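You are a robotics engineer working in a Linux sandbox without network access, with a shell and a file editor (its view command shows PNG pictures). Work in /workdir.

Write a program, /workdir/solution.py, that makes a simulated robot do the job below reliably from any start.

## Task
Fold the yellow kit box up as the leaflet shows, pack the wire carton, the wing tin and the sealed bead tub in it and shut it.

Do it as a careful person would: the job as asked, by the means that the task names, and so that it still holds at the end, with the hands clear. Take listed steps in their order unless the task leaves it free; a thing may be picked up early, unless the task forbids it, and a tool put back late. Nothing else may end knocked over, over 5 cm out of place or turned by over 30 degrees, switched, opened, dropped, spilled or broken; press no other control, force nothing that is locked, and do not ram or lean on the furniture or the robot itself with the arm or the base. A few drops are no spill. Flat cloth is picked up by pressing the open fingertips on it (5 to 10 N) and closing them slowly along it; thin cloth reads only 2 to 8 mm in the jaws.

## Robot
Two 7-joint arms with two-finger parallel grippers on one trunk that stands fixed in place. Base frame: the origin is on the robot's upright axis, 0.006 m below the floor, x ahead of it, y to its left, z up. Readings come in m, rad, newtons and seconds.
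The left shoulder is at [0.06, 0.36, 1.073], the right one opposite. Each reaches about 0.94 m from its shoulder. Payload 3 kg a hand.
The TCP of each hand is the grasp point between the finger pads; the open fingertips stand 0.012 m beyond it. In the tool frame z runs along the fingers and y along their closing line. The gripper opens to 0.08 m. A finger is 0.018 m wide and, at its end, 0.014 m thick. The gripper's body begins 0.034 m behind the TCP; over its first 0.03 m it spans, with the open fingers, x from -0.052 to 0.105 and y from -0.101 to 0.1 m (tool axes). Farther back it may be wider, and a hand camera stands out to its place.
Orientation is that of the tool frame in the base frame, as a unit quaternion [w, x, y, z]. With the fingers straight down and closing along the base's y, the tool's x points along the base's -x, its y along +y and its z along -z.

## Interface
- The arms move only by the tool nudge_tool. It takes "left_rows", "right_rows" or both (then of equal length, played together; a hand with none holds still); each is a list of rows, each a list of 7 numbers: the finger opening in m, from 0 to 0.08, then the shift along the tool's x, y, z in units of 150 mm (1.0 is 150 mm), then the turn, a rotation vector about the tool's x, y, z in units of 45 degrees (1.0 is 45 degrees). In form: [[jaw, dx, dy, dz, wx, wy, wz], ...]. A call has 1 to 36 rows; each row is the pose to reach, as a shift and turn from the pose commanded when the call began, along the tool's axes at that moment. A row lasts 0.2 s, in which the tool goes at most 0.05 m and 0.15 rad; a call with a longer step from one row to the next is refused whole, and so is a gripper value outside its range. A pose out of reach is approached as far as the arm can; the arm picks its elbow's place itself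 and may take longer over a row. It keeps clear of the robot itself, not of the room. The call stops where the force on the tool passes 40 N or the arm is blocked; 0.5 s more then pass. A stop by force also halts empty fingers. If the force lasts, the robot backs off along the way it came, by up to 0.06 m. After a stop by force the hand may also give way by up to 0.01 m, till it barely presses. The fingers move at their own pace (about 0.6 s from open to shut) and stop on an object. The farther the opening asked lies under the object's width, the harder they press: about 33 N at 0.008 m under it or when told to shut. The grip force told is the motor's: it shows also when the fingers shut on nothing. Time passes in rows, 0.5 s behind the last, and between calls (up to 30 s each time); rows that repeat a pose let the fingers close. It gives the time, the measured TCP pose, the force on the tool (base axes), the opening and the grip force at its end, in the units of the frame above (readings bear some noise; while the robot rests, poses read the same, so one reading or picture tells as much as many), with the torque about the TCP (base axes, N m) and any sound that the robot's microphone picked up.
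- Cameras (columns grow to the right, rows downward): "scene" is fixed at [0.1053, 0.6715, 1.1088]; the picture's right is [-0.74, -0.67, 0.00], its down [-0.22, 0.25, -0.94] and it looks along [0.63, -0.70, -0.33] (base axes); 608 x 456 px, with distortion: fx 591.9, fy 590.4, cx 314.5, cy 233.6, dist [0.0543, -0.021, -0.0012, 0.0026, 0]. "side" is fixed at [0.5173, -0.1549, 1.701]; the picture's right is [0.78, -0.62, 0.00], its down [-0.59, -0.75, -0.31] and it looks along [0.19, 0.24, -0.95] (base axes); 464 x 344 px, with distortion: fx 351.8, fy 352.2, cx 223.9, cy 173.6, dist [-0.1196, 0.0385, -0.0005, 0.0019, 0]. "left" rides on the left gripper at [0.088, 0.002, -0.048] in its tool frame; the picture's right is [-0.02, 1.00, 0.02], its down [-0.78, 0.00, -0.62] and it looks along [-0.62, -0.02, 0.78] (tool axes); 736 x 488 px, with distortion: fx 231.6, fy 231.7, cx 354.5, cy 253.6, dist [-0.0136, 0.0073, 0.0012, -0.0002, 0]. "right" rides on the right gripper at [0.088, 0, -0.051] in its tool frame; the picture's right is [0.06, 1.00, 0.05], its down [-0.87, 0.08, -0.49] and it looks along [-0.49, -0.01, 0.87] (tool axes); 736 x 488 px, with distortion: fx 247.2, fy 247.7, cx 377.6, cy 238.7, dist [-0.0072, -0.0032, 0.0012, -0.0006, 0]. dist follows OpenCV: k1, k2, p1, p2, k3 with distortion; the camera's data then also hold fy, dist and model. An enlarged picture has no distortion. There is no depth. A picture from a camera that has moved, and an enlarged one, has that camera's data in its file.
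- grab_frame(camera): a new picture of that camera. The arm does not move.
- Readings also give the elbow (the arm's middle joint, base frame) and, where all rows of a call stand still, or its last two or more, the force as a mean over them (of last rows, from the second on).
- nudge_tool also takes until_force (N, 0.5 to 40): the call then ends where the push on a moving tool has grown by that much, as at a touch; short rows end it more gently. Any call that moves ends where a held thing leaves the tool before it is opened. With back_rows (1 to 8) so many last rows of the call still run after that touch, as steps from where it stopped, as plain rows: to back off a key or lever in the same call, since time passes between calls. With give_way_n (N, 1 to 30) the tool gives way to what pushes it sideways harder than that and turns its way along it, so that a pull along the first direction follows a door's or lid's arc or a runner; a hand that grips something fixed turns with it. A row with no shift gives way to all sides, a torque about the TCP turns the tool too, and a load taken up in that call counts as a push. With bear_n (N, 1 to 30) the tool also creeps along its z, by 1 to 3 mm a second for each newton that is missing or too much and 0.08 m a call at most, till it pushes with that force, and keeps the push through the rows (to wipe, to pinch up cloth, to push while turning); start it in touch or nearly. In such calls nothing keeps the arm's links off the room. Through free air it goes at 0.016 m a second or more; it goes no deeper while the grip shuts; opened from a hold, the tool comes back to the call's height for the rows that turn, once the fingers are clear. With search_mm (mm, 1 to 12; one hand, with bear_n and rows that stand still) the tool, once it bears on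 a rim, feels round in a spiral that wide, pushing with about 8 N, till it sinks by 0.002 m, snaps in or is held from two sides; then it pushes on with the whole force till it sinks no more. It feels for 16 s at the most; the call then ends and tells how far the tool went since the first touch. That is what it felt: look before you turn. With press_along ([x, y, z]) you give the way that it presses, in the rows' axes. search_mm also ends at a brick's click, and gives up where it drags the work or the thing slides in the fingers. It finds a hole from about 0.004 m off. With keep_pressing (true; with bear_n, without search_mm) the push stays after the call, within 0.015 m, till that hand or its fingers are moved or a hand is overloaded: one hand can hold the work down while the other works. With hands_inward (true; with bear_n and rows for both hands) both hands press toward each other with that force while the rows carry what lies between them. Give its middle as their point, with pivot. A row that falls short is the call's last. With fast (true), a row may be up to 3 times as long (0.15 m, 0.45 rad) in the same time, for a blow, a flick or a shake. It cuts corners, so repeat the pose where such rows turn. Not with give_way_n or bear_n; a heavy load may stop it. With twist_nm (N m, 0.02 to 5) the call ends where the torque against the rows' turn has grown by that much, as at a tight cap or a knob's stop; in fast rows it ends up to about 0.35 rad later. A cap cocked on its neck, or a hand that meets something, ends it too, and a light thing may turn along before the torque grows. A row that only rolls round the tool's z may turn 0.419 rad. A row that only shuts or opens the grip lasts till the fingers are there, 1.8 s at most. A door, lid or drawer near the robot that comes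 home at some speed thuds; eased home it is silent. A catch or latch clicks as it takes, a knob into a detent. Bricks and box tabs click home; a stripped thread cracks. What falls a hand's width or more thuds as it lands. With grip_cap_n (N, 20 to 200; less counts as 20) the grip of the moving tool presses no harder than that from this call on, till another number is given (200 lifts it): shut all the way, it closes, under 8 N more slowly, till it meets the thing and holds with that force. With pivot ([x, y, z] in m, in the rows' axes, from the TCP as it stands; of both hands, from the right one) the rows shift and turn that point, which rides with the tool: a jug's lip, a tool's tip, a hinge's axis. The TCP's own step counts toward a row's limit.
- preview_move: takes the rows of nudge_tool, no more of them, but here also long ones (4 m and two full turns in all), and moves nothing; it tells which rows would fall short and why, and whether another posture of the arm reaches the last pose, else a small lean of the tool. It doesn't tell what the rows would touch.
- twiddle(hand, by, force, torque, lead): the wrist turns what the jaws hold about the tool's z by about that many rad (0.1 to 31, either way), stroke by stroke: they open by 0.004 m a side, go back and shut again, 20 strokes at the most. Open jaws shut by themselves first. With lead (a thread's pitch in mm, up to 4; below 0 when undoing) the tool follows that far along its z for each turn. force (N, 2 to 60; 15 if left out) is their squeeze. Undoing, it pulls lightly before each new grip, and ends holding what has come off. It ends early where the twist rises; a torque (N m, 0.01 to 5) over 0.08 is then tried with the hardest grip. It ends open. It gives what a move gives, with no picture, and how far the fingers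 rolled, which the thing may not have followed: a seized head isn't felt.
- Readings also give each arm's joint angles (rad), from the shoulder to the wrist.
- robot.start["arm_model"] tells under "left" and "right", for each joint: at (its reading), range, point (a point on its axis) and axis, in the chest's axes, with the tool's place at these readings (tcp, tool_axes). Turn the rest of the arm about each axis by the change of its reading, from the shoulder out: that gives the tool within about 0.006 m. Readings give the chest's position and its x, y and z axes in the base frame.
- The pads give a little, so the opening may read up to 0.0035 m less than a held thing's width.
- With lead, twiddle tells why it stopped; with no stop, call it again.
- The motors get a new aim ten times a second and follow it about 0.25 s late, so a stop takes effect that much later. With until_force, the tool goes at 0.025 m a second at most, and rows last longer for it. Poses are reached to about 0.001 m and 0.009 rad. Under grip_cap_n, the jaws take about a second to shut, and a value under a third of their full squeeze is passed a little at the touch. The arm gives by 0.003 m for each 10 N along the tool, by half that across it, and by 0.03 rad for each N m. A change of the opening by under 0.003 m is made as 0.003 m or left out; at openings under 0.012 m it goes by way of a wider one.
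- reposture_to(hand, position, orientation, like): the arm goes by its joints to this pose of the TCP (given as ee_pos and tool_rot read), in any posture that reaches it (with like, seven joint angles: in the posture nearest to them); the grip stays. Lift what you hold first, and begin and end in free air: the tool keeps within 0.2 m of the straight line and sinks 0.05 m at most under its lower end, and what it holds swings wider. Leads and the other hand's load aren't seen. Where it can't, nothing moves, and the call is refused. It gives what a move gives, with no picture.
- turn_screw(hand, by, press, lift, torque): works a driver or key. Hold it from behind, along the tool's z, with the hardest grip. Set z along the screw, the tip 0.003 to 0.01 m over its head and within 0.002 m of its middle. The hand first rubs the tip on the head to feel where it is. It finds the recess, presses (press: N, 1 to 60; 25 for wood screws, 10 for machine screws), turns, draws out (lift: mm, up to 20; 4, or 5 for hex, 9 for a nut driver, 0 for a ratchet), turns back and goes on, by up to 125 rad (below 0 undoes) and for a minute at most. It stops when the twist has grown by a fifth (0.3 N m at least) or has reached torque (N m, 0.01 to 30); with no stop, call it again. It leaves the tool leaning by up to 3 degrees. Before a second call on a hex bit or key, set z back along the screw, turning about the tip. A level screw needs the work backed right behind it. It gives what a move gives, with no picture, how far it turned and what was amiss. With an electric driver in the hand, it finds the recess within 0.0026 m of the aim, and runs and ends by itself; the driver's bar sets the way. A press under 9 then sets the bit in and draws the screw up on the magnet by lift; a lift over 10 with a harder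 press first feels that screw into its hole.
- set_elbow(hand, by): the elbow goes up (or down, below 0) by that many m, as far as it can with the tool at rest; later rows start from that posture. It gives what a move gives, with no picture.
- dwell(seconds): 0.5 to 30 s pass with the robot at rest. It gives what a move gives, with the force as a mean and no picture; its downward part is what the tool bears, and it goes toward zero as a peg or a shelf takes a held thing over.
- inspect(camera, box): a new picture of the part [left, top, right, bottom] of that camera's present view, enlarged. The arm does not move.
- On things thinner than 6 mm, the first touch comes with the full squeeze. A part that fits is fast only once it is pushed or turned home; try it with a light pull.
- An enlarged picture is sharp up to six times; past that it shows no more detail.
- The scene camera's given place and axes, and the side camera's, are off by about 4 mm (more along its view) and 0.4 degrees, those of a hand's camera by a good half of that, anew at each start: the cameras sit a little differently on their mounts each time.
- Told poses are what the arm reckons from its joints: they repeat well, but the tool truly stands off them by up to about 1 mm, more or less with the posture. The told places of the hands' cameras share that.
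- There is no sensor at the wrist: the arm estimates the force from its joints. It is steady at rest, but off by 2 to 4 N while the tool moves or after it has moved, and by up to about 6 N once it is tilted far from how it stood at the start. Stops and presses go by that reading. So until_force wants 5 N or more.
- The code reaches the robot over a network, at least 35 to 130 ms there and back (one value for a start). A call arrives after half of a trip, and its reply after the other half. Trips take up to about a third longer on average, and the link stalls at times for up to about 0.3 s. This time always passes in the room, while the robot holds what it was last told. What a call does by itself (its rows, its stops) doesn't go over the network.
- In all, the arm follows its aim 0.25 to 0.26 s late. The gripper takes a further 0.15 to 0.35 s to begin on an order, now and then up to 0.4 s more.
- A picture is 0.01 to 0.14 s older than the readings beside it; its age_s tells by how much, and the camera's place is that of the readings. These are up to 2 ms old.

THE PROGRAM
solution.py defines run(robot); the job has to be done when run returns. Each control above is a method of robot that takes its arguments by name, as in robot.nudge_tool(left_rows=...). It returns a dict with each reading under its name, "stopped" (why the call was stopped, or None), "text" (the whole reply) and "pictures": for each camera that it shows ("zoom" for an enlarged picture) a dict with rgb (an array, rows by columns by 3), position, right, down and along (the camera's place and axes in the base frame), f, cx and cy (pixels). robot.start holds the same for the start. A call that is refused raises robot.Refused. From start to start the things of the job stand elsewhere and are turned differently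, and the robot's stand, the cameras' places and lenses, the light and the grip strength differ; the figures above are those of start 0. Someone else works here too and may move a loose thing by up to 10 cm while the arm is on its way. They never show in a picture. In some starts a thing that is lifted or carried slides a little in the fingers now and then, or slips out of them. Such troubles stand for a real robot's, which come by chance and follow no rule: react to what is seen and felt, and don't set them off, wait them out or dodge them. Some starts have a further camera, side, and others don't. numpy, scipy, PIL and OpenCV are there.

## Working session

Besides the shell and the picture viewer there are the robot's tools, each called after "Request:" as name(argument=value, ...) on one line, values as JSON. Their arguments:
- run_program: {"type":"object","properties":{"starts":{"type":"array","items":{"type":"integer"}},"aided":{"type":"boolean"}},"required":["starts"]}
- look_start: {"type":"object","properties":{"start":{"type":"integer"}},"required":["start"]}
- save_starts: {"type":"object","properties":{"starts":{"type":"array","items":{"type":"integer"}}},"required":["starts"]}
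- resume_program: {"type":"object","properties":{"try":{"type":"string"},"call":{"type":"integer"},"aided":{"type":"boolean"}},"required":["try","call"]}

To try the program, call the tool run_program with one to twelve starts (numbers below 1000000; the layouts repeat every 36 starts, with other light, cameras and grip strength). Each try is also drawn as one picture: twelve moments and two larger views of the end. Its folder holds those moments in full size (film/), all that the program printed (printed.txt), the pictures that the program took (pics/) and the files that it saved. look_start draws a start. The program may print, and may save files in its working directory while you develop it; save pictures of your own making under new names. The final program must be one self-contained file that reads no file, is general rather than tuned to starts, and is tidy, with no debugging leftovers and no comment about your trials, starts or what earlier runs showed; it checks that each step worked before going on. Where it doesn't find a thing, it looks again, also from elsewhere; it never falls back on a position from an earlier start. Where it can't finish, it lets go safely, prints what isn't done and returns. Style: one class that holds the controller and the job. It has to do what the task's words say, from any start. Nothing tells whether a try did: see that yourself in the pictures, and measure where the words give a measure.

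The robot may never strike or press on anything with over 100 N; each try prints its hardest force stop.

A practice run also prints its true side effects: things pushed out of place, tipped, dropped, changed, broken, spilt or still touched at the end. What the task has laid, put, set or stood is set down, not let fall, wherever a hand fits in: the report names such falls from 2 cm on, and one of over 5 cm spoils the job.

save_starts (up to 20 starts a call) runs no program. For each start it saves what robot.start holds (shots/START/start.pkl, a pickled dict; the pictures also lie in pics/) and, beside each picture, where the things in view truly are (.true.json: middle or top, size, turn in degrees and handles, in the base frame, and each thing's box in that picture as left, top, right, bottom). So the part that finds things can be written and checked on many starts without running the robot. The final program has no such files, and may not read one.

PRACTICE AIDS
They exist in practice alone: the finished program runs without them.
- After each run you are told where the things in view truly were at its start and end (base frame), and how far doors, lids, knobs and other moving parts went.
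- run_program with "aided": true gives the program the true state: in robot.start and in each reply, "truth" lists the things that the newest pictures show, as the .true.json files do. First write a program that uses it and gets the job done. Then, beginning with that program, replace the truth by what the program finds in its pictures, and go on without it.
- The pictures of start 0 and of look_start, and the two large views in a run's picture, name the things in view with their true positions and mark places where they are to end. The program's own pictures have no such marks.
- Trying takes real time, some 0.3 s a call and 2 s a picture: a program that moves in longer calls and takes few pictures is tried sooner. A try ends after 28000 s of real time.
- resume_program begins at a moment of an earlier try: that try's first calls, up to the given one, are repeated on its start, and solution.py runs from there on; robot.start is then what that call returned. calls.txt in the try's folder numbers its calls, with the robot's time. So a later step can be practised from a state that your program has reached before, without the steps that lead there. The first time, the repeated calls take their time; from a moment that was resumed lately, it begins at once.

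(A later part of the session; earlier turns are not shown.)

```bash
cd /workdir && sed -n 1,480p dev/sol.py
```

```text
"""Folds the yellow kit box, packs three things in it and shuts it.

Lengths are in mm and angles in degrees. The box frame has its origin under the middle of the floor
panel, x toward the right side wall and y toward the lid. The bench frame has u behind the bench's
front edge and v along it, to the left. Flat panels are gripped where they overhang that edge.
"""
from collections import namedtuple
from contextlib import suppress
from itertools import product

import cv2
import numpy as np
from numpy.linalg import norm
from scipy.optimize import least_squares
from scipy.spatial.transform import Rotation

Pose = namedtuple('Pose', 'p R jaw')
View = namedtuple('View', 'eye axes corner red yellow light seen')

LEFT, RIGHT = HANDS = 'left', 'right'
OTHER = {LEFT: RIGHT, RIGHT: LEFT}
SIGN = {LEFT: -1, RIGHT: 1}
CARTON, TIN, TUB = THINGS = 'wire carton', 'wing tin', 'bead tub'
CARD, WALL, THING_HEIGHT, CLUTTER_HEIGHT = 3, 48, 18, 60
BALANCE_Y = 51
REACH = 700
BENCH_TINT = -.15, .2
UP = np.array([0., 0., 1.])
TCP, TIP = (0, 0, 0), (0, 0, 12)
HAND_HULL = np.array([(x, k * y, z) for k in np.linspace(-1, 1, 15) for x, y, z in (
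    (0, 101, -34), (20, 101, -34), (-20, 101, -34), (31, 101, -60), (-31, 101, -60),
    (-52, 18, -34), (-52, 18, -64), (75, 22, -40), (105, 22, -40), (105, 22, -64))])


def symmetric(*points):
    return [(r, k * t) for r, t in points for k in (1, -1)]


def blank_panels():
    """Each panel's parent, direction from it, distance of its crease, and outline (outward, along the crease)."""
    panels = {
        'floor': (None, 0, 0, symmetric((-76.5, 71.7), (76.5, 71.7))),
        'front': ('floor', -90, 71.7, symmetric((0, 78), (46.3, 78))),
        'top': ('front', 0, 46.3, symmetric((0, 76), (5.5, 76))),
        'inner': ('top', 0, 5.5, symmetric((0, 74), (44.3, 71), (46, 59))),
        'back': ('floor', 90, 71.7, symmetric((0, 76.5), (45, 76.5))),
        'lid': ('back', 0, 45, symmetric((0, 72.7), (133, 72.7))),
        'flap': ('lid', 0, 133, symmetric((0, 67), (36.6, 55.5)))}
    wing = (0, 6.3), (8, 7.8), (16, 13.3), (29, 31.3), (37.3, 46.3), (37.3, 111.8), (0, 125.8)
    for side, g in SIGN.items():
        panels[side] = ('floor', 90 - 90 * g, 76.5, symmetric((0, 68.7), (45, 68.7)))
        panels[f'{side} wing'] = ('lid', -90 * g, 72, [(r, g * t) for r, t in wing])
        for end, f, length in (('back', 1, 51.8), ('front', -1, 59.5)):
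            ear = (0, 3.5), (length, 3.5), (length, 33.3), (length - 20, 43.3), (0, 43.3)
            panels[f'{side} {end} ear'] = (side, 90 * g * f, 68.5, [(r, -g * f * t) for r, t in ear])
    return panels


PANELS = blank_panels()
SLABS = {name: np.array([[(r, t, n) for r, t in panel[3]] for n in (-CARD / 2, CARD / 2)])
         for name, panel in PANELS.items()}


def vec(*values):
    return np.array(values, float)


def sin(a):
    return np.sin(np.radians(a))


def cos(a):
    return np.cos(np.radians(a))


def bearing(v):
    return np.degrees(np.arctan2(v[1], v[0]))


def wrap(a, middle=0, period=360):
    return (a - middle + period / 2) % period - period / 2 + middle


def rx(a):
    return vec((1, 0, 0), (0, cos(a), -sin(a)), (0, sin(a), cos(a)))


def ry(a):
    return vec((cos(a), 0, sin(a)), (0, 1, 0), (-sin(a), 0, cos(a)))


def rz(a):
    return vec((cos(a), -sin(a), 0), (sin(a), cos(a), 0), (0, 0, 1))


def aim(camera, lean=0, toward=0):
    """Fingers down with the camera at a bearing, then the wrist leant toward another bearing."""
    return rz(toward) @ ry(lean) @ rz(camera - toward) @ np.diag([1., -1., -1.])


def sweep(start, end, step=7):
    return np.linspace(start, end, int(abs(end - start) / step) + 2)


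def frame(panel, box):
    """Origin and axes of a panel in the base frame: x outward, y along its crease, z out of its inner face."""
    parent, direction, distance, _ = PANELS[panel]
    if parent is None:
        return vec(box['x'], box['y'], box['z'] + CARD / 2), rz(box['yaw'])
    p, R = frame(parent, box)
    R = R @ rz(direction)
    return p + distance * R[:, 0], R @ ry(-box[panel])


def slabs(box):
    """The corners of every panel's outer and inner face, in the base frame."""
    for panel, slab in SLABS.items():
        p, R = frame(panel, box)
        yield p + slab @ R.T


def blur(image, sigma=1):
    return cv2.GaussianBlur(np.float32(image), (0, 0), sigma)


def plan_view(picture, middle, half):
    """The picture laid on the level plane through middle at 1 mm a pixel: columns along x, rows along y."""
    corner = middle - vec(half, half, 0)
    x, y = np.meshgrid(*[np.arange(2 * half, dtype='f')] * 2)
    ray = np.dstack([x, y, 0 * x]) + (corner - picture['eye']).astype('f')
    x, y, depth = (ray @ np.float32(picture[axis]) for axis in ('right', 'down', 'along'))
    x, y = x / np.maximum(depth, 1), y / np.maximum(depth, 1)
    rows, columns = picture['rgb'].shape[:2]
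    f, cx, cy = picture['f'], picture['cx'], picture['cy']
    k1, k2, p1, p2, k3 = picture.get('dist', [0] * 5)
    r = np.minimum(x * x + y * y, (rows ** 2 + columns ** 2) / (2 * f) ** 2)
    gain = 1 + r * (k1 + r * (k2 + r * k3))
    column = cx + f * (x * gain + 2 * p1 * x * y + p2 * (r + 2 * x * x))
    row = cy + picture.get('fy', f) * (y * gain + p1 * (r + 2 * y * y) + 2 * p2 * x * y)
    seen = (depth > 20) & (column > 0) & (column < columns - 1) & (row > 0) & (row < rows - 1)
    rgb = blur(picture['rgb'], .6)
    red, green, blue = np.log(cv2.remap(rgb, np.float32(column), np.float32(row), cv2.INTER_LINEAR).T + 6)
    red, yellow = (red - green).T - picture['tint'][0], (green - blue).T - picture['tint'][1]
    return View(picture['eye'], picture.get('axes'), corner, red, yellow, green.T, seen)


def project(view, points):
    ray = points - view.eye
    return (view.eye + ray * (view.corner[2] - view.eye[2]) / ray[:, 2:] - view.corner)[:, :2]


def silhouette(view, box):
    """Where the view shows the box's printed faces. The card's cut edges are dark and do not count."""
    mask = np.zeros(view.seen.shape, np.uint8)
    for outer, inner in slabs(box):
        face = inner if (view.eye - outer[0]) @ (inner[0] - outer[0]) > 0 else outer
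        cv2.fillConvexPoly(mask, cv2.convexHull(np.int32(np.round(16 * project(view, face)))), 1, shift=4)
    return mask


def bare_bench(view):
    return view.seen & (abs(blur(view.red, 1.5)) < .13) & (abs(blur(view.yellow, 1.5)) < .2)


def occupied(view):
    return cv2.morphologyEx(np.uint8(view.seen & ~bare_bench(view)), cv2.MORPH_OPEN, np.ones((7, 7)))


def card_evidence(view):
    """1 where the view shows yellow card, -1 where it shows something else, 0 where it shows nothing."""
    card = np.percentile(view.yellow[view.seen], 96)
    return np.float32(np.clip((view.yellow - np.clip(.4 * card, .2, .5)) / .15, -1, 1) * view.seen)


def thing_mask(view, thing):
    """Where the view shows the carton's red, the tin's teal or the yellow of the tub's label, lettering included."""
    red, yellow = blur(view.red), blur(view.yellow)
    mask = np.uint8(view.seen & {CARTON: (red > .55) & (yellow < .35),
                                 TIN: (red < -.16) & (yellow < .1),
                                 TUB: (yellow > .15) & (red < .55)}[thing])
    outlines = cv2.findContours(mask, cv2.RETR_EXTERNAL, cv2.CHAIN_APPROX_NONE)[0]
    return cv2.drawContours(mask, outlines, -1, 1, cv2.FILLED).view(bool)


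class Setback(Exception):
    """A step did not go as planned."""


class BoxPacker:
    def __init__(self, robot):
        self.robot = robot
        self.reading = robot.start
        self.pose = {hand: Pose(*self.measured(hand), 80) for hand in HANDS}
        self.mount = {hand: np.zeros(3) for hand in HANDS}
        self.tint = {hand: vec(*BENCH_TINT) for hand in HANDS}
        self.box = dict.fromkeys([*PANELS, 'x', 'y', 'z', 'yaw'], 0.)
        self.edge = self.edge_yaw = 0.
        self.things, self.packed = {}, {}
        self.clutter = -np.inf
        self.clicks = 0

    # Frames

    def at(self, x, y, z=0):
        return vec(self.box['x'], self.box['y'], self.box['z']) + rz(self.box['yaw']) @ vec(x, y, z)

    def bench(self, u, v, z=0):
        return rz(self.edge_yaw) @ vec(self.edge + u, v, self.box['z'] + z)

    def on_bench(self, p):
        return (p - self.bench(0, 0)) @ rz(self.edge_yaw)[:, :2]

    def box_pose(self, point, R, jaw=0, tool=TIP):
        """The pose that puts a point of the tool at a point of the box frame."""
        R = rz(self.box['yaw']) @ R
        return Pose(self.at(*point) - R @ tool, R, jaw)

    def panel_pose(self, panel, angle, point, camera, slant=0, jaw=0, **bends):
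        """The pose that has a panel, folded to an angle, between the fingers."""
        p, R = frame(panel, {**self.box, **bends, panel: angle})
        return Pose(p + R @ point, R @ ry(90) @ aim(camera, slant, camera), jaw)

    # Arms

    def call(self, control, **arguments):
        try:
            reply = getattr(self.robot, control)(**arguments)
        except self.robot.Refused as refusal:
            raise Setback(f'{control} was refused: {refusal}')
        if 'left_ee_pos' in reply:
            self.reading = reply
        self.clicks += reply['text'].count('click')
        return reply

    def measured(self, hand):
        w, x, y, z = self.reading[f'{hand}_tool_rot']
        return 1000 * vec(*self.reading[f'{hand}_ee_pos']), Rotation.from_quat([x, y, z, w]).as_matrix()

    def opening(self, hand):
        return 1000 * self.reading[f'{hand}_opening']

    def arm(self, hand):
        model = self.robot.start['arm_model'][hand]
        return model, 1000 * (vec(*model['point'], model['tcp']) + self.robot.start['chest position'])

    def overreach(self, hand, pose):
        wrist = (pose.p - 207 * pose.R[:, 2] - self.arm(hand)[1][0]) @ pose.R
        return np.hypot(norm(wrist[:2]) - 88, wrist[2]) - REACH

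    def eased(self, hand, pose):
        """The pose leant about its fingertips toward the shoulder as far as the reach demands."""
        tip = pose.p + pose.R @ TIP
        toward = rz(bearing(self.arm(hand)[1][0] - tip))
        for lean in range(40):
            R = toward @ ry(lean) @ toward.T @ pose.R
            leant = Pose(tip - R @ TIP, R, pose.jaw)
            if self.overreach(hand, leant) < 0:
                break
        return leant

    def posture(self, hand, pose, elbow=0):
        """Joint angles for a pose, with the elbow swung outward by so many rad."""
        model, points = self.arm(hand)

        def miss(q):
            p, R = points[-1], vec(*model['tool_axes']).T
            turns = Rotation.from_rotvec(vec(*model['axis']) * (q - model['at'])[:, None]).as_matrix()
            for turn, centre in zip(turns[::-1], points[-2::-1]):
                p, R = centre + turn @ (p - centre), turn @ R
            return np.r_[(p - pose.p) / 300, Rotation.from_matrix(pose.R @ R.T).as_rotvec(), .02 * (q[2] - elbow)]

        g, heading = SIGN[hand], bearing(pose.p - 207 * pose.R[:, 2] - points[0])
        roll, pitch, twist = Rotation.from_matrix(ry(-149) @ rz(-heading) @ pose.R).as_euler('ZYZ', degrees=True)
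        guess = np.radians([g * heading, 17, 0, 132, g * roll, pitch, wrap(g * twist, -45)])
        low, high = vec(*model['range']).T
        return least_squares(miss, np.clip(guess, low + .1, high - .1), bounds=(low + .05, high - .05)).x

    def go(self, hand, *path, **options):
        return self.go_together({hand: path}, **options)

    def go_together(self, paths, step=30, **options):
        """Runs hands through equally many poses, step mm a row at most. Tells whether a touch or a loss ended it."""
        rows = {hand: [self.pose[hand]] for hand in paths}
        for goals in zip(*paths.values()):
            legs = [(row, row[-1], goal, Rotation.from_matrix(row[-1].R.T @ goal.R).as_rotvec())
                    for row, goal in zip(rows.values(), goals)]
            count = 1 + int(max(max(norm(b.p - a.p) / step, norm(turn) / .14) for _, a, b, turn in legs))
            for row, a, b, turn in legs:
                row += [Pose(a.p + k * (b.p - a.p), a.R @ Rotation.from_rotvec(k * turn).as_matrix(), b.jaw)
                        for k in np.arange(1, count + 1) / count]
        if any(self.in_bench(pose) > self.in_bench(row[0]) + 1 for row in rows.values() for pose in row):
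            raise Setback('the hand would hit the bench')
        for first in range(1, max(map(len, rows.values())), 36):
            for hand, row in rows.items():
                p, R, _ = self.pose[hand]
                options[f'{hand}_rows'] = [np.r_[
                    goal.jaw / 1000, (goal.p - p) @ R / 150,
                    Rotation.from_matrix(R.T @ goal.R).as_rotvec(degrees=True) / 45].tolist()
                    for goal in row[first:first + 36]]
                self.pose[hand] = row[first:first + 36][-1]
            reply = self.call('nudge_tool', **options)
            stop = reply['stopped'] or ('out of reach' if 'out of reach' in reply['text'] else '')
            if stop:
                for hand in rows:
                    self.pose[hand] = Pose(*self.measured(hand), self.pose[hand].jaw)
                if 'held thing' in stop or 'until_force' in options and reply['stopped'] and 'limit' not in stop:
                    return True
                raise Setback(stop)
        return False

    def in_bench(self, pose):
        """How deep the hand's body would lie in the bench top."""
        hull = pose.p + HAND_HULL @ pose.R.T
        return max(0, np.minimum(self.box['z'] + 2 - hull[:, 2], self.on_bench(hull)[:, 0] + 4).max())

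    def move(self, hand, pose, elbow=0):
        """Rises over the box's highest panel, swings over to a pose and comes straight down on it."""
        height = max(slab[..., 2].max() for slab in slabs(self.box)) + 62
        raised = lambda low: Pose(vec(*low.p[:2], max(low.p[2], height)), low.R, pose.jaw)
        if self.pose[hand].p[2] < height or self.pose[hand].jaw != pose.jaw:
            self.go(hand, raised(self.pose[hand]), step=45)
        above = raised(pose)
        x, y, z, w = Rotation.from_matrix(pose.R).as_quat().tolist()
        reply = self.call('reposture_to', hand=hand, position=(above.p / 1000).tolist(), orientation=[w, x, y, z],
                          like=self.posture(hand, above, elbow).tolist())
        if reply['stopped']:
            self.pose[hand] = Pose(*self.measured(hand), pose.jaw)
            raise Setback(reply['stopped'])
        self.pose[hand] = above
        if above.p[2] > pose.p[2]:
            self.go(hand, pose, step=35)

    def shifted(self, hand, up=0, back=0):
        p, R, jaw = self.pose[hand]
        return Pose(p + up * UP - back * R[:, 2], R, jaw)

    def park(self, hand):
        spot = vec(500, self.box['y'] / 2 - 330 * SIGN[hand], self.box['z'] + 250)
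        if norm(spot - self.pose[hand].p) > 70:
            self.move(hand, Pose(spot, aim(180 + 60 * SIGN[hand]), self.pose[hand].jaw))

    def wait(self, seconds):
        self.call('dwell', seconds=seconds)

    def jaws(self, hand, jaw, **options):
        self.go(hand, self.pose[hand]._replace(jaw=jaw), **options)

    def check_grip(self, hand, least=1.5, most=6):
        if not least < self.opening(hand) < most:
            raise Setback(f'the {hand} hand has no proper grip: its jaws are {self.opening(hand):.1f} mm apart')

    def grip(self, hand, *approach, **way):
        self.move(hand, approach[0], **way)
        self.go(hand, *approach[1:], step=15)
        self.jaws(hand, 0)
        self.check_grip(hand)

    def release(self, hand, jaw=30, back=45):
        self.jaws(hand, jaw)
        self.go(hand, self.shifted(hand, back=back))

    def let_go(self):
        """Opens and draws back both hands, the higher one first, and parks them."""
        hands = sorted(HANDS, key=lambda hand: -self.pose[hand].p[2])
        for hand in hands:
            with suppress(Setback):
                self.release(hand, min(80, self.opening(hand) + 36), 55)
        for hand in hands:
            with suppress(Setback):
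                self.park(hand)

    # Seeing

    def picture(self, hand):
        picture, R = self.call('grab_frame', camera=hand)['pictures'][hand], self.pose[hand].R
        eye = 1000 * vec(*picture['position']) + R @ self.mount[hand]
        return {**picture, 'eye': eye, 'axes': R, 'tint': self.tint[hand].tolist()}

    def picture_over(self, hand, point, camera):
        self.park(OTHER[hand])
        self.move(hand, self.eased(hand, Pose(point, aim(camera), self.pose[hand].jaw)))
        self.jaws(hand, 80)
        return self.picture(hand)

    def search(self, views, box, turns):
        """The best rough place and turn of the box in these views, and its score."""
        shrink = lambda image: cv2.resize(np.float32(image), None, fx=.25, fy=.25, interpolation=cv2.INTER_AREA)
        evidence = [np.pad(shrink(card_evidence(view)), 70) for view in views]
        found = []
        for turn in turns:
            trial = {**box, 'yaw': box['yaw'] + turn}
            shapes = [shrink(silhouette(view, trial)) for view in views]
            match = sum(cv2.matchTemplate(seen, 2 * shape - cv2.dilate(shape, np.ones((7, 7))), cv2.TM_CCORR)
                        for seen, shape in zip(evidence, shapes))
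            _, score, _, (column, row) = cv2.minMaxLoc(match)
            found.append((score, {**trial, 'x': box['x'] + 4 * (column - 70), 'y': box['y'] + 4 * (row - 70)}))
        return max(found, key=lambda entry: entry[0])

    def fit(self, views, box, free=()):
        """Refines the box's place, turn and the free values until its silhouettes cover the yellow best."""
        evidence = [blur(card_evidence(view)) for view in views]
        expected = {panel: box[panel] for panel in free if panel in PANELS}

        def score(trial):
            cover = sum(seen[silhouette(view, trial).view(bool)].sum() for view, seen in zip(views, evidence))
            return cover - 4 * sum(abs(trial[panel] - angle) for panel, angle in expected.items())

        for panel in expected:
            box = max(({**box, panel: angle} for angle in (box[panel], *range(0, 101, 20))), key=score)
        steps = {'x': 1, 'y': 1, 'yaw': .4, **{name: 3 if name in PANELS else 2 for name in free}}
        best = score(box)
        for scale in (4, 2, 1, .5):
            before = None
            while box is not before:
                before = box
                for (name, step), sign in product(steps.items(), (1, -1)):
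                    trial = {**box, name: box[name] + sign * step * scale}
                    value = score(trial)
                    if value > best:
                        best, box = value, trial
        return box

    def look(self, *free):
        """Finds the box, and the angles of the named panels, from two opposite views."""
        middle = self.at(0, 40)
        point = middle + (280 if self.box['back'] > 20 else 210) * UP
        camera = np.clip(wrap(self.box['yaw'], 25, 180), -15, 65)
        views = [plan_view(self.picture_over(LEFT, point, camera + turn), middle, 400) for turn in (0, 180)]
        self.box = self.fit(views, self.search(views, self.box, range(-36, 37, 4))[1], free)
        if np.mean([card_evidence(view)[(silhouette(view, self.box) & view.seen) > 0].mean() for view in views]) < .5:
            raise Setback('the box is not to be seen')
        return views

    def calibrate(self, hand, views):
        """Learns from views of the known blank how a hand's camera sits on its mount and what colour it gives the bench."""
        shifts, colours = [], []
        for view in views:
            box = self.fit([view], self.box)
            shifts.append((self.at(0, 0) - [box[axis] for axis in 'xyz']) @ view.axes)
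            around = view.seen & (abs(cv2.distanceTransform(1 - silhouette(view, box), cv2.DIST_L2, 3) - 25) < 15)
            around &= view.red < np.percentile(view.red[around], 60)
            colours.append(np.c_[view.red[around], view.yellow[around]])
        self.mount[hand] += np.mean(shifts, 0)
        self.tint[hand] += np.median(np.concatenate(colours), 0)

    def find_edge(self, views):
        """Fits the bench's front edge in views from behind it, where its face is hidden."""
        points = []
        for view in views:
            bare = cv2.morphologyEx(np.uint8(bare_bench(view)), cv2.MORPH_OPEN, np.ones((5, 5)))
            rows, columns = np.nonzero((bare[:, 9:] > bare[:, 8:-1]) & view.seen[:, :-9])
            points += list(np.c_[columns + 9, rows] + view.corner[:2])
        points = vec(*(point for point in points if point[0] < self.box['x'] - 40)).reshape(-1, 2)
        lines = product(np.arange(-20, 20, .5), np.arange(self.box['x'] - 350, self.box['x'], 2))
        near = max((abs(points @ (cos(a), sin(a)) - distance) < 3 for a, distance in lines), key=np.sum)
        if near.sum() < 80:
            raise Setback("the bench's edge is not to be seen")
        slope, x = np.polyfit(points[near, 1], points[near, 0], 1)
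        self.edge_yaw = bearing((1, -slope))
        self.edge = x * cos(self.edge_yaw)

    def spot_things(self, picture, middle, half):
        """The middle, turn and size of each of the three things that the picture shows standing on the bench."""
        foot, top = (plan_view(picture, vec(*middle[:2], self.box['z'] + z), half) for z in (1, THING_HEIGHT))
        bare, found = bare_bench(foot), {}
        for thing, size in ((CARTON, (46, 46)), (TIN, (52, 36)), (TUB, (32, 32))):
            mask = thing_mask(top, thing) & (thing == TUB or thing_mask(foot, thing))
            mask = cv2.morphologyEx(np.uint8(mask), cv2.MORPH_OPEN, np.ones((5, 5)))
            least = 7.5
            for contour in cv2.findContours(mask, cv2.RETR_EXTERNAL, cv2.CHAIN_APPROX_NONE)[0]:
                centre, sides, turn = cv2.minAreaRect(contour)
                misfit = abs(vec(max(sides), min(sides)) - size).max()
                around = cv2.circle(0 * mask, np.int32(centre).tolist(), 42, 1, 10).view(bool)
                if misfit < least and bare[around].mean() > .5 and cv2.contourArea(contour) > .68 * np.prod(sides):
                    least, found[thing] = misfit, (foot.corner + (*centre, -1), turn, vec(*sides) + 10 * (thing == TUB))
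        return found

    def find_things(self, wanted, middle):
        """Looks round from above until all the wanted things are seen."""
        missing = set(wanted)
```

```bash
cd /workdir && sed -n 480,920p dev/sol.py
```

```text
        missing = set(wanted)
        for du, dv in ((0, 0), (60, -120), (-40, 120), (0, 300), (0, 500)):
            point = middle + rz(self.edge_yaw) @ (du, dv, 250)
            hand, camera = (RIGHT, 270) if point[1] < 120 else (LEFT, 90)
            found = self.spot_things(self.picture_over(hand, point, camera), point, 300)
            self.things.update({thing: found[thing] for thing in missing & set(found)})
            missing -= set(found)
            if not missing:
                return
        raise Setback(f'not found: {", ".join(sorted(missing))}')

    def find_clutter(self):
        """Finds how near the other things on the bench come to the box from the right."""
        v = self.on_bench(self.at(0, 0))[1]
        middle = self.bench(130, v - 230)
        view = plan_view(self.picture_over(RIGHT, middle + 230 * UP, 270), middle, 200)
        rows, columns = np.nonzero(occupied(view))
        points = self.on_bench(view.corner + np.c_[columns, rows, 0 * rows])
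        self.clutter = max(points[(abs(points[:, 0] - 135) < 120) & (points[:, 1] < v - 125), 1], default=-np.inf)

    def survey(self):
        pictures = [{**picture, 'eye': 1000 * vec(*picture['position']), 'tint': BENCH_TINT}
                    for picture in self.robot.start['pictures'].values()]
        lowest = min(pose.p[2] for pose in self.pose.values())
        guesses = []
        for z in lowest - np.arange(150, 400, 20):
            views = [plan_view(picture, vec(650, 50, z), 520) for picture in pictures]
            guesses.append(self.search(views, {**self.box, 'x': 650, 'y': 50, 'z': z}, range(0, 360, 8)))
        self.box = max(guesses, key=lambda entry: entry[0])[1]
        self.look('z')
        touch = lambda z: self.eased(LEFT, Pose(self.at(0, 0, z + 12), aim(130), 0))
        self.move(LEFT, touch(35))
        if not self.go(LEFT, touch(-20), step=3, until_force=6):
            raise Setback('the bench was not felt')
        p, R = self.measured(LEFT)
        self.box['z'] = (p + R @ TIP)[2] - CARD
        self.calibrate(LEFT, self.look())
        middle = self.at(0, BALANCE_Y)
        from_behind = self.picture_over(LEFT, middle + (0, 0, 210), 20)
        self.calibrate(RIGHT, [plan_view(self.picture_over(RIGHT, middle + (-20, -130, 220), 280), middle, 400)])
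        self.find_edge([plan_view(picture, middle, 450) for picture in (from_behind, self.picture(RIGHT))])
        self.find_things(THINGS, self.bench(150, self.on_bench(self.at(0, BALANCE_Y))[1] - 290))

    # Moving the box

    def lane(self, room=0):
        """The place along the bench for the box: near the robot's middle but clear of the things and the clutter."""
        clear = [self.on_bench(place)[1] + norm(size) / 2 + 124
                 for thing, (place, _, size) in self.things.items() if thing not in self.packed]
        return max(*clear, self.clutter + room, self.on_bench(vec(550, 20, 0))[1])

    def drag_to_edge(self):
        """Drags the flat blank under the fingertips until its near side overhangs the bench."""
        places = [self.on_bench(place) for place, _, _ in self.things.values()]
        goal = self.bench(39, max(v + np.sqrt(max(0, 280 ** 2 - (u - 39) ** 2)) for u, v in places))
        least = min(bearing(goal - vec(170, 360, 0)) + 35, 32)
        yaw = np.clip(wrap(self.box['yaw'], 0, 180), least, 35)
        offsets, gyration = vec(-61, 132), 190
        response = vec(np.full(2, gyration ** 2), -offsets) / (gyration ** 2 + offsets ** 2)
        for _ in range(12):
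            shift, turn = goal - self.at(0, BALANCE_Y), wrap(yaw - self.box['yaw'], 0, 180)
            if norm(shift) < 10 and abs(turn) < 6:
                return
            across = rz(self.box['yaw'])[:, 0]
            strokes = np.linalg.solve(response, [shift @ across, np.radians(turn)])
            k = np.argmax(abs(strokes))
            wasteful = strokes[k] * (shift @ across) < abs(strokes[k]) * min(abs(strokes[k]), 80) / 2
            if strokes.prod() < 0 and abs(strokes).min() > 12 and wasteful:
                k = 1 - k
            stroke = (shift + (strokes[k] - shift @ across) * across) / .9
            stroke *= min(1, 90 / norm(stroke))
            start = self.at(0, BALANCE_Y + offsets[k], 12) - .3 * stroke
            press = lambda part, z: self.eased(LEFT, Pose(start + part * stroke + z * UP, aim(130), 0))
            self.move(LEFT, press(0, 14))
            self.go(LEFT, *(press(0, z) for z in (8, 5, 2.5, .5, .5)), press(1, .5), press(1, .5), press(1, 20), step=15)
            self.look()
        raise Setback('the blank does not follow the fingers')

    def hold(self, hand, side, y, camera):
        """Grips a raised side wall. Gives the function that tells the hand's pose for an angle of that wall."""
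        g, angle = SIGN[side], max(80, self.box[side])
        pose = lambda a, r=30, jaw=0: self.panel_pose(side, a, (r, g * y, 0), g * camera, jaw=jaw)
        self.grip(hand, pose(angle, 70, 40), pose(angle, jaw=40))
        return pose

    def bring(self, u, yaw, room=0):
        """Slides the box by a raised side wall to its lane, with the floor's middle at u, turned by yaw to the edge."""
        goal, yaw = self.bench(u, self.lane(room)), yaw + self.edge_yaw
        for _ in range(4):
            start, turn = self.box['yaw'], wrap(yaw - self.box['yaw'])
            if norm(goal - self.at(0, 0)) < 12 and abs(turn) < 6:
                return
            side = max(HANDS, key=lambda wall: (self.box[wall] > 45, SIGN[wall] * sin(start + turn / 2 - 15)))
            camera = 90 if abs(wrap(start + turn / 2 - 25)) + abs(turn) / 2 < 135 else -90
            self.go(LEFT, self.hold(LEFT, side, 0 if self.clicks else 35, camera)(88))
            p, R, _ = self.pose[LEFT]
            p, R = (p - self.at(0, 0)) @ rz(start), rz(-start) @ R
            first, last = self.at(0, BALANCE_Y), goal + rz(yaw) @ (0, BALANCE_Y, 0)
            pivot = first if self.box[OTHER[side]] < 45 else last
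            stops = [(first + k * (pivot - first), start + k * turn, 2) for k in np.linspace(0, 1, int(abs(turn) / 5) + 2)]
            path = []
            for balance, heading, lift in stops + [(last, yaw, 2), (last, yaw, 0)]:
                x, y, _ = balance - rz(heading) @ (0, BALANCE_Y, 0)
                self.box.update(x=x, y=y, yaw=heading)
                path.append(self.box_pose(p + lift * UP, R, tool=TCP))
            self.go(LEFT, *path, step=15)
            self.box['yaw'] = bearing((self.pose[LEFT].R @ R.T)[:, 0])
            self.release(LEFT)
            self.look(*() if self.clicks else [side])
        raise Setback('the box does not come into place')

    # Folding

    def crease(self, hand, pose, start, top, end, seconds):
        """Folds a gripped panel, holds it while the crease sets and eases it back to where it will rest."""
        self.go(hand, *map(pose, sweep(start, top)))
        self.check_grip(hand)
        self.wait(seconds)
        self.go(hand, *map(pose, sweep(top, end)))

    def raise_side(self, side):
        g, angle = SIGN[side], self.box[side]
        if self.box[OTHER[side]] < 45:
            if angle < 25:
                self.drag_to_edge()
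            hand, angle, t, camera, slant, elbow = LEFT, max(angle, 15), 42 * g, -90, 0, .4
        else:
            self.bring(-15, -90)
            hand, angle, t, camera, slant, elbow = side, max(angle, 10), -50 * g, -90 * g, 8, -.4
        pose = lambda a, out=0, n=0, jaw=0: self.panel_pose(
            side, a, (35 + out, t - g * out * sin(slant), n), camera, slant, jaw)
        self.park(OTHER[hand])
        self.grip(hand, pose(angle, 34, -6, 38), pose(angle, jaw=38), elbow=elbow)
        self.crease(hand, pose, angle, 120, 75, 15)
        self.release(hand)
        self.box[side] = 70

    def fold_ears(self, side):
        g, holder = SIGN[side], OTHER[side]
        self.bring(-15, -90)
        self.park(side)
        held = self.hold(holder, holder, -10, -90)
        if side == RIGHT and self.box[side] < 76:
            self.go(holder, held(88))
            self.steepen(side)
        self.go(holder, held(70))
        # The finger climbs with the front ear: dragging it down would tip the box over the bench's edge.
        for f, heights in ((1, [16] * 5), (-1, [10, 22, 28, 32, 34])):
            push = lambda inward, out, z=16: self.eased(side, self.box_pose(
                (g * (77.5 - inward), f * (68.5 + out), z), ry(10 * g) @ rx(-7 - 11 * f) @ aim(90 - 90 * g)))
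            self.move(side, push(-22, 50, 65))
            self.go(side, *map(push, (-22, 12, 26, 34, 38), (50, 48, 32, 15, 0), heights), step=12)
            self.go(side, push(32, -13, heights[-1]), push(22 - 3 * f, -22, heights[-1]), step=8)
            self.wait(10)
            self.go(side, *map(push, (38, 38, 38, -22), (0, 32, 32, 32), (heights[-1] + 3 - 3 * f, 42, 62, 65)))
            self.check_grip(holder)
        self.park(side)
        self.release(holder)
        self.box.update({f'{side} back ear': 94, f'{side} front ear': 88})

    def steepen(self, side):
        """Pushes a side wall far over, so that it rests nearly upright."""
        g = SIGN[side]
        push = lambda a, r=37: self.box_pose(
            vec(g, 1, 1) * (vec(76.5, 45, 1.5) + ry(-a) @ (r, 0, -1.5)), ry(14 * g) @ aim(90 - 90 * g), tool=(-9, 0, 12))
        self.move(side, push(50, 46))
        self.go(side, *map(push, (70, 85, 100, 112, 124, 131, 137), (39, 36, 34, 34, 35, 36, 37)), step=9)
        self.wait(15)
        self.go(side, *map(push, (120, 100, 80, 60)))
        self.box[side] = 80

    def raise_front(self):
        self.bring(-15, -90)
        self.go(LEFT, self.hold(LEFT, LEFT, 45, 90)(87))
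        pose = lambda a, r=76, t=60, jaw=0: self.panel_pose('front', a, (r, t, 0), -90, -80, jaw)
        angle = max(0, self.box['front'])
        self.grip(RIGHT, pose(angle, 88, 105, 30), pose(angle, jaw=30))
        self.crease(RIGHT, pose, angle, 99, 58, 8)
        self.release(RIGHT)
        self.park(RIGHT)
        self.release(LEFT)
        self.box['front'] = 51

    def roll_front(self):
        """Rolls the inner wall over the front ears, pinches it upright and presses its tabs into their slots."""
        self.bring(50, -40)
        self.go(LEFT, self.hold(LEFT, LEFT, 45, 90)(87))
        finger = lambda y, z, lean=25, jaw=36: self.box_pose(
            (42 + lean / 3, y - 14 - jaw / 2, z), ry(lean) @ aim(180), jaw)
        self.move(RIGHT, finger(-140, 76))
        self.go(RIGHT, finger(-110, 82), finger(-85, 87), finger(-69, 88), step=12)
        self.go(RIGHT, *(finger(-69 + 33 * sin(a), 56 + 33 * cos(a)) for a in range(20, 91, 10)), finger(-27, 54), step=8)
        self.go(RIGHT, finger(-27, 42), step=5)
        self.release(LEFT)
        self.park(LEFT)
        self.go(RIGHT, finger(-27, 35, 0), finger(-26, 20, 0), step=5)
        for y, z, jaw, rows in ((-33, 18, 27, 1), (-42, 16, 18, 1), (-55, 16, 0, 8)):
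            self.go(RIGHT, *[finger(y, z, 0, jaw)] * rows, step=5)
        self.box.update(front=89, top=82, inner=98, left=90, right=90)
        self.check_grip(RIGHT, 7, 12)
        self.release(RIGHT, 40, 60)

    def lock_front(self):
        self.bring(50, -40)
        press = lambda z: self.box_pose((0, -68, z), aim(180))
        self.park(LEFT)
        self.move(RIGHT, press(62))
        self.go(RIGHT, press(41), press(41), step=2)
        self.go(RIGHT, press(70))

    def raise_back(self):
        """Lifts the back wall by the lid's flap, then folds the flap. The flap keeps its spring: it holds the lid shut."""
        self.bring(48, 27)
        self.park(LEFT)
        wall = lambda z: self.box_pose((-77, -36, z), aim(90, 27, -90), 30)
        self.grip(RIGHT, wall(65), wall(26))
        pose = lambda back, a=0, r=28, n=0, jaw=0: self.panel_pose('flap', a, (r, -3, n), 90, 0, jaw, back=back, lid=0)
        back = self.box['back']
        self.grip(LEFT, pose(back, 4, 65, -4, 30), pose(back, 4, 28, -2, 30))
        self.crease(LEFT, pose, back + 2, 90, 25, 12)
        self.go(LEFT, *(pose(25, a) for a in sweep(0, 96)), *(pose(25 + 27 * k, 96 - 46 * k) for k in sweep(0, 1, .15)))
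        self.check_grip(LEFT)
        self.release(LEFT, 50)
        self.release(RIGHT)
        self.box.update(back=43, flap=48)

    def fold_wings(self):
        """Folds each wing nearly flat on the lid, so that it rests just past square and finds its way into the box."""
        self.find_clutter()
        self.bring_for_lid(150)

        def pose(hand, a, r=28, jaw=0, n=0):
            return self.panel_pose(f'{OTHER[hand]} wing', a, (r, -78 * SIGN[hand], n), -90 * SIGN[hand], 0, jaw,
                                   back=54, lid=0)

        def both(r, jaw, n=0, step=12):
            while self.go_together({hand: [pose(hand, 0, r, jaw, n)] for hand in HANDS}, step):
                pass

        for hand in HANDS:
            self.move(hand, pose(hand, 0, 75, 76, -12), .5 * (hand == RIGHT))
        both(28, 76, -12)
        both(28, 0)
        for hand in HANDS:
            self.check_grip(hand)
        for hand in HANDS:
            self.crease(hand, lambda a: pose(hand, a), 0, 102, 58, 4)
            self.jaws(hand, 40)
            self.go(hand, *(pose(hand, a, 65, 40) for a in sweep(58, 0, 15)), pose(hand, 0, 40, 40, -1))
            self.go(hand, pose(hand, 0, 2, 40, -1), step=6)
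            self.go(hand, pose(hand, 0, 2, 30, 4))
            self.go(hand, pose(hand, 0, 0, 30, 8), pose(hand, 0, -4, 30, 11), pose(hand, 0, -16, 30, 11), step=6)
            for r, jaw, n in ((-16, 22, 8), (-20, 15, 5), (-29, 15, 6)):
                while self.go(hand, pose(hand, 0, r, jaw, n), step=4):
                    pass
        self.wait(15)
        both(-17, 15, 6, 4)
        both(-17, 28, 11)
        both(-17, 70, 12)
        both(50, 70, 12)
        self.box.update({'left wing': 97, 'right wing': 97})

    def bring_for_lid(self, room=0):
        self.bring(max(70, 615 - self.bench(0, self.lane(room))[0]), 66 - self.edge_yaw, room)

    # Packing

    def slot(self, width, length):
        """Where the next thing goes in the box and the camera's bearing there. Its width lies between the fingers."""
        if len(self.packed) < 2:
            return 45 - width / 2, (length / 2 + 3) * (1 if self.packed else -1) + 2, 270
        return length / 2 - 61, -4, 180

    def choose_grip(self, thing, picture):
        """The least leant grip that is in reach, here and in the box, and keeps the hand off all that stands near."""
        place, turn, size = self.things[thing]
        view = plan_view(picture, place, 150)
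        heights = CLUTTER_HEIGHT * occupied(view)
        heights[cv2.dilate(silhouette(view, self.box), np.ones((17, 17))) > 0] = WALL
        for other in sorted(self.things.keys() - self.packed.keys(), key=thing.__eq__):
            middle, angle, sides = self.things[other]
            corners = vec(*product((-.5, .5), (-.5, .5), (0, 1))) * (*sides + 12, THING_HEIGHT + 4)
            outline = cv2.convexHull(np.int32(project(view, middle + corners @ rz(angle).T)))
            cv2.fillConvexPoly(heights, outline, 0 if other == thing else THING_HEIGHT + 4)
        options = []
        for hand, k, lean, toward in product(HANDS, range(12), range(0, 30, 4), range(0, 360, 30)):
            camera = turn + 30 * k
            if (k % 3 and thing != TUB or abs(lean * sin(toward)) > 8.5 or toward and not lean
                    or abs(wrap(camera - 180 - 60 * SIGN[hand])) > 140):
                continue
            length, width = np.roll(size, k // 3)
            R = aim(camera, lean, camera + toward)
            pose = Pose(place + (10 + lean / 8) * UP - R @ (0, 0, 7), R, min(80, width + 16))
            x, y, heading = self.slot(width, length)
            far = max(self.overreach(hand, pose), self.overreach(hand, self.box_pose((x, y, 8), aim(heading))))
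            fingers = [(side, end * (pose.jaw / 2 + thick), z) for side in (-9, 9) for end in (-1, 1)
                       for thick, z in ((0, 7), (14, 7), (26, -23))]
            hull = pose.p + np.r_[HAND_HULL, fingers] @ R.T - view.corner
            depth = heights[np.int32(hull[:, 1]), np.int32(hull[:, 0])] + 1 - hull[:, 2]
            cost = lean + 2 * abs(lean * sin(toward)) + 10 * max(0, far) + 10 * np.maximum(depth, 0).sum()
            cost += abs(wrap(camera - heading - self.box['yaw'])) / 60 + 3 * (hand == LEFT)
            options.append((cost, hand, pose, (x, y, heading)))
        return min(options, key=lambda option: option[0])[1:]

    def hover(self, thing):
        """Brings a hand just over a thing and sees that it is still there. Gives the hand, the grip and the slot."""
        before = np.inf
        for _ in range(5):
            self.find_things([thing], self.things[thing][0])
            place = self.things[thing][0]
            hand, pose, slot = self.choose_grip(thing, self.picture_over(RIGHT, place + 200 * UP, 270))
            self.park(OTHER[hand])
            self.move(hand, pose._replace(p=pose.p + 58 * UP))
            if norm(self.spot_things(self.picture(hand), place, 100).get(thing, [before])[0] - place) < 6:
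                return hand, pose, slot
            before = place
        raise Setback(f'the {thing} does not stay in place')

    def pack(self, thing):
        self.bring_for_lid()
        hand, pose, (x, y, heading) = self.hover(thing)
        if self.go(hand, pose, until_force=10):
            raise Setback(f'the fingers met something at the {thing}')
        self.jaws(hand, 0, grip_cap_n=20)
        self.check_grip(hand, 28, 62)
        width, droop = self.opening(hand), 28 * norm(pose.R[:2, 2])
        over = lambda z: self.box_pose((x, y, z), aim(heading))
        lifted, above = self.shifted(hand, 58 + droop), over(64 + droop)
        first, last = (wrap(bearing(p.R[:, 0]), 180 + 60 * SIGN[hand]) for p in (pose, above))
        turn = [Pose(lifted.p, aim(a), 0) for a in sweep(first, last, 20)]
        carry = [Pose(p, above.R, 0) for p in np.linspace(lifted.p, above.p, 6)]
        if self.go(hand, lifted, *(self.eased(hand, p) for p in turn + carry), above, over(24 + droop), step=20):
            raise Setback(f'the {thing} slipped out')
        self.go(hand, over(7), step=3, until_force=6)
        self.check_grip(hand, 28, 62)
        self.jaws(hand, width + 7, grip_cap_n=200)
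        self.go(hand, self.shifted(hand, 60), step=12)
        self.packed[thing] = x, y

    # Shutting

    def lid_point(self, panel, r, n, **bends):
        """Box y and z of a point of the lid or the flap, with the back wall upright unless told otherwise."""
        p, R = frame(panel, {**self.box, 'x': 0, 'y': 0, 'z': 0, 'yaw': 0, 'back': 90, **bends})
        return (p + R @ (r, 0, n))[1:]

    def shut(self):
        self.bring_for_lid(220)
        self.park(LEFT)
        thumb = lambda z: self.box_pose((-68, -35, z), ry(-70) @ aim(0), tool=(-9, 0, 12))
        self.move(RIGHT, thumb(58))
        self.go(RIGHT, thumb(35), step=2.5)

        def rod(back, lid, x=45, r=95):
            gap = 1.5 + 9 * abs(cos(back + lid)) + 18 * abs(sin(back + lid))
            return self.box_pose((x, *self.lid_point('lid', r, -gap, back=back, lid=lid)), ry(80) @ aim(180))

        self.move(LEFT, rod(35, 0, 110))
        self.go(LEFT, *(rod(a, 0) for a in sweep(35, 90, 5)), *(rod(90, a) for a in sweep(0, 50, 4)), step=15)
        self.go(RIGHT, self.shifted(RIGHT, 12), self.shifted(RIGHT, 12, 50))
        self.go(LEFT, rod(90, 55, r=92), rod(90, 60, r=90), rod(90, 64, r=88), step=4)
        self.box.update(back=90, lid=64)
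        self.tuck()

    def tuck(self):
        """One finger bends the flap in while the other bears on the lid. The left hand backs the box meanwhile."""
        def straddle(lid, flap, dy=0, dz=0):
            lean = np.degrees(np.arcsin((21 * sin(flap) - 1.5 * cos(flap) + 1.5) / 38)) + lid - 90
            y, z = self.lid_point('flap', 21, -1.5, lid=lid, flap=flap)
            return self.box_pose((0, y + dy, z + dz), rx(lean) @ ry(-18) @ aim(180), 38, (8, -19, 12))

        self.move(RIGHT, straddle(66, 50, 0, 25))
        self.go(RIGHT, straddle(66, 50), step=5)
        self.go(LEFT, self.shifted(LEFT, 12), self.shifted(LEFT, 12, 70))
        backing = lambda y: self.box_pose((0, y, 38), rx(-18) @ ry(15) @ aim(90), tool=(-9, 0, 12))
        self.park(LEFT)
        self.move(LEFT, backing(170))
        self.go(LEFT, backing(95))
        self.go(LEFT, backing(73), step=5)
        self.go(RIGHT, *(straddle(66, a) for a in range(50, 106, 5)), *(straddle(a, 105) for a in range(66, 78)),
                straddle(77, 105), straddle(77, 105, -7, 1), step=4)
        self.go(LEFT, backing(150))
        self.park(LEFT)
        _, y, z = (self.pose[RIGHT].p + self.pose[RIGHT].R @ (8, 19, 12) - self.at(0, 0)) @ rz(self.box['yaw'])
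        press = lambda z: self.box_pose((0, y, z), rx(-10) @ ry(-18) @ aim(180), 38, (8, 19, 12))
        self.go(RIGHT, press(z), step=4)
        self.go(RIGHT, press(WALL), step=2)
        self.wait(15)
        self.go(RIGHT, press(80), step=8)
        self.box.update(back=87, lid=93, flap=86)

    # The job

    def steps(self):
        """Each step's name, action, the panels to measure after it, and the test that it is done."""
        box = lambda *panels: min(self.box[panel] for panel in panels)
        for side in sorted(HANDS, key=lambda wall: self.at(SIGN[wall], 0)[0]):
            yield f'raise the {side} side', lambda: self.raise_side(side), HANDS, lambda: box(side) > 55
        for side in HANDS:
            ears = f'{side} front ear', f'{side} back ear'
            yield f'fold the {side} ears in', lambda: self.fold_ears(side), HANDS + ears, lambda: box(*ears) > 60
        yield 'raise the front wall', self.raise_front, HANDS + ('front',), lambda: box('front') > 35
        yield 'roll the inner wall over', self.roll_front, ('front',), lambda: box('front', 'top') > 76
        yield 'click the tabs home', self.lock_front, (), lambda: self.clicks > 1
        yield 'raise the back wall', self.raise_back, ('back', 'flap'), lambda: box('back', 'flap') > 25
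        for thing in sorted(THINGS, key=lambda name: self.things[name][0][0]):
            yield f'pack the {thing}', lambda: self.pack(thing), ('back',), lambda: thing in self.packed
        wings = 'left wing', 'right wing'
        yield 'fold the wings in', self.fold_wings, ('back', 'flap') + wings, lambda: box(*wings) > 80
        yield 'shut the lid', self.shut, ('back', 'lid'), lambda: box('back') + box('lid') > 175

    def work(self):
        name = 'find the box and the things'
        try:
            self.survey()
            for name, act, panels, done in self.steps():
                self.attempt(name, act, panels, done)
        except Setback as setback:
            self.let_go()
            print(f'Not done: {name}, and all after it ({setback}).')

    def attempt(self, name, act, panels, done):
        reason = 'it did not hold'
        for _ in range(3):
            if done():
                return
            try:
                act()
            except Setback as setback:
                reason = setback
                self.let_go()
            self.look(*panels)
        if not done():
            raise Setback(reason)


def run(robot):
    BoxPacker(robot).work()
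```

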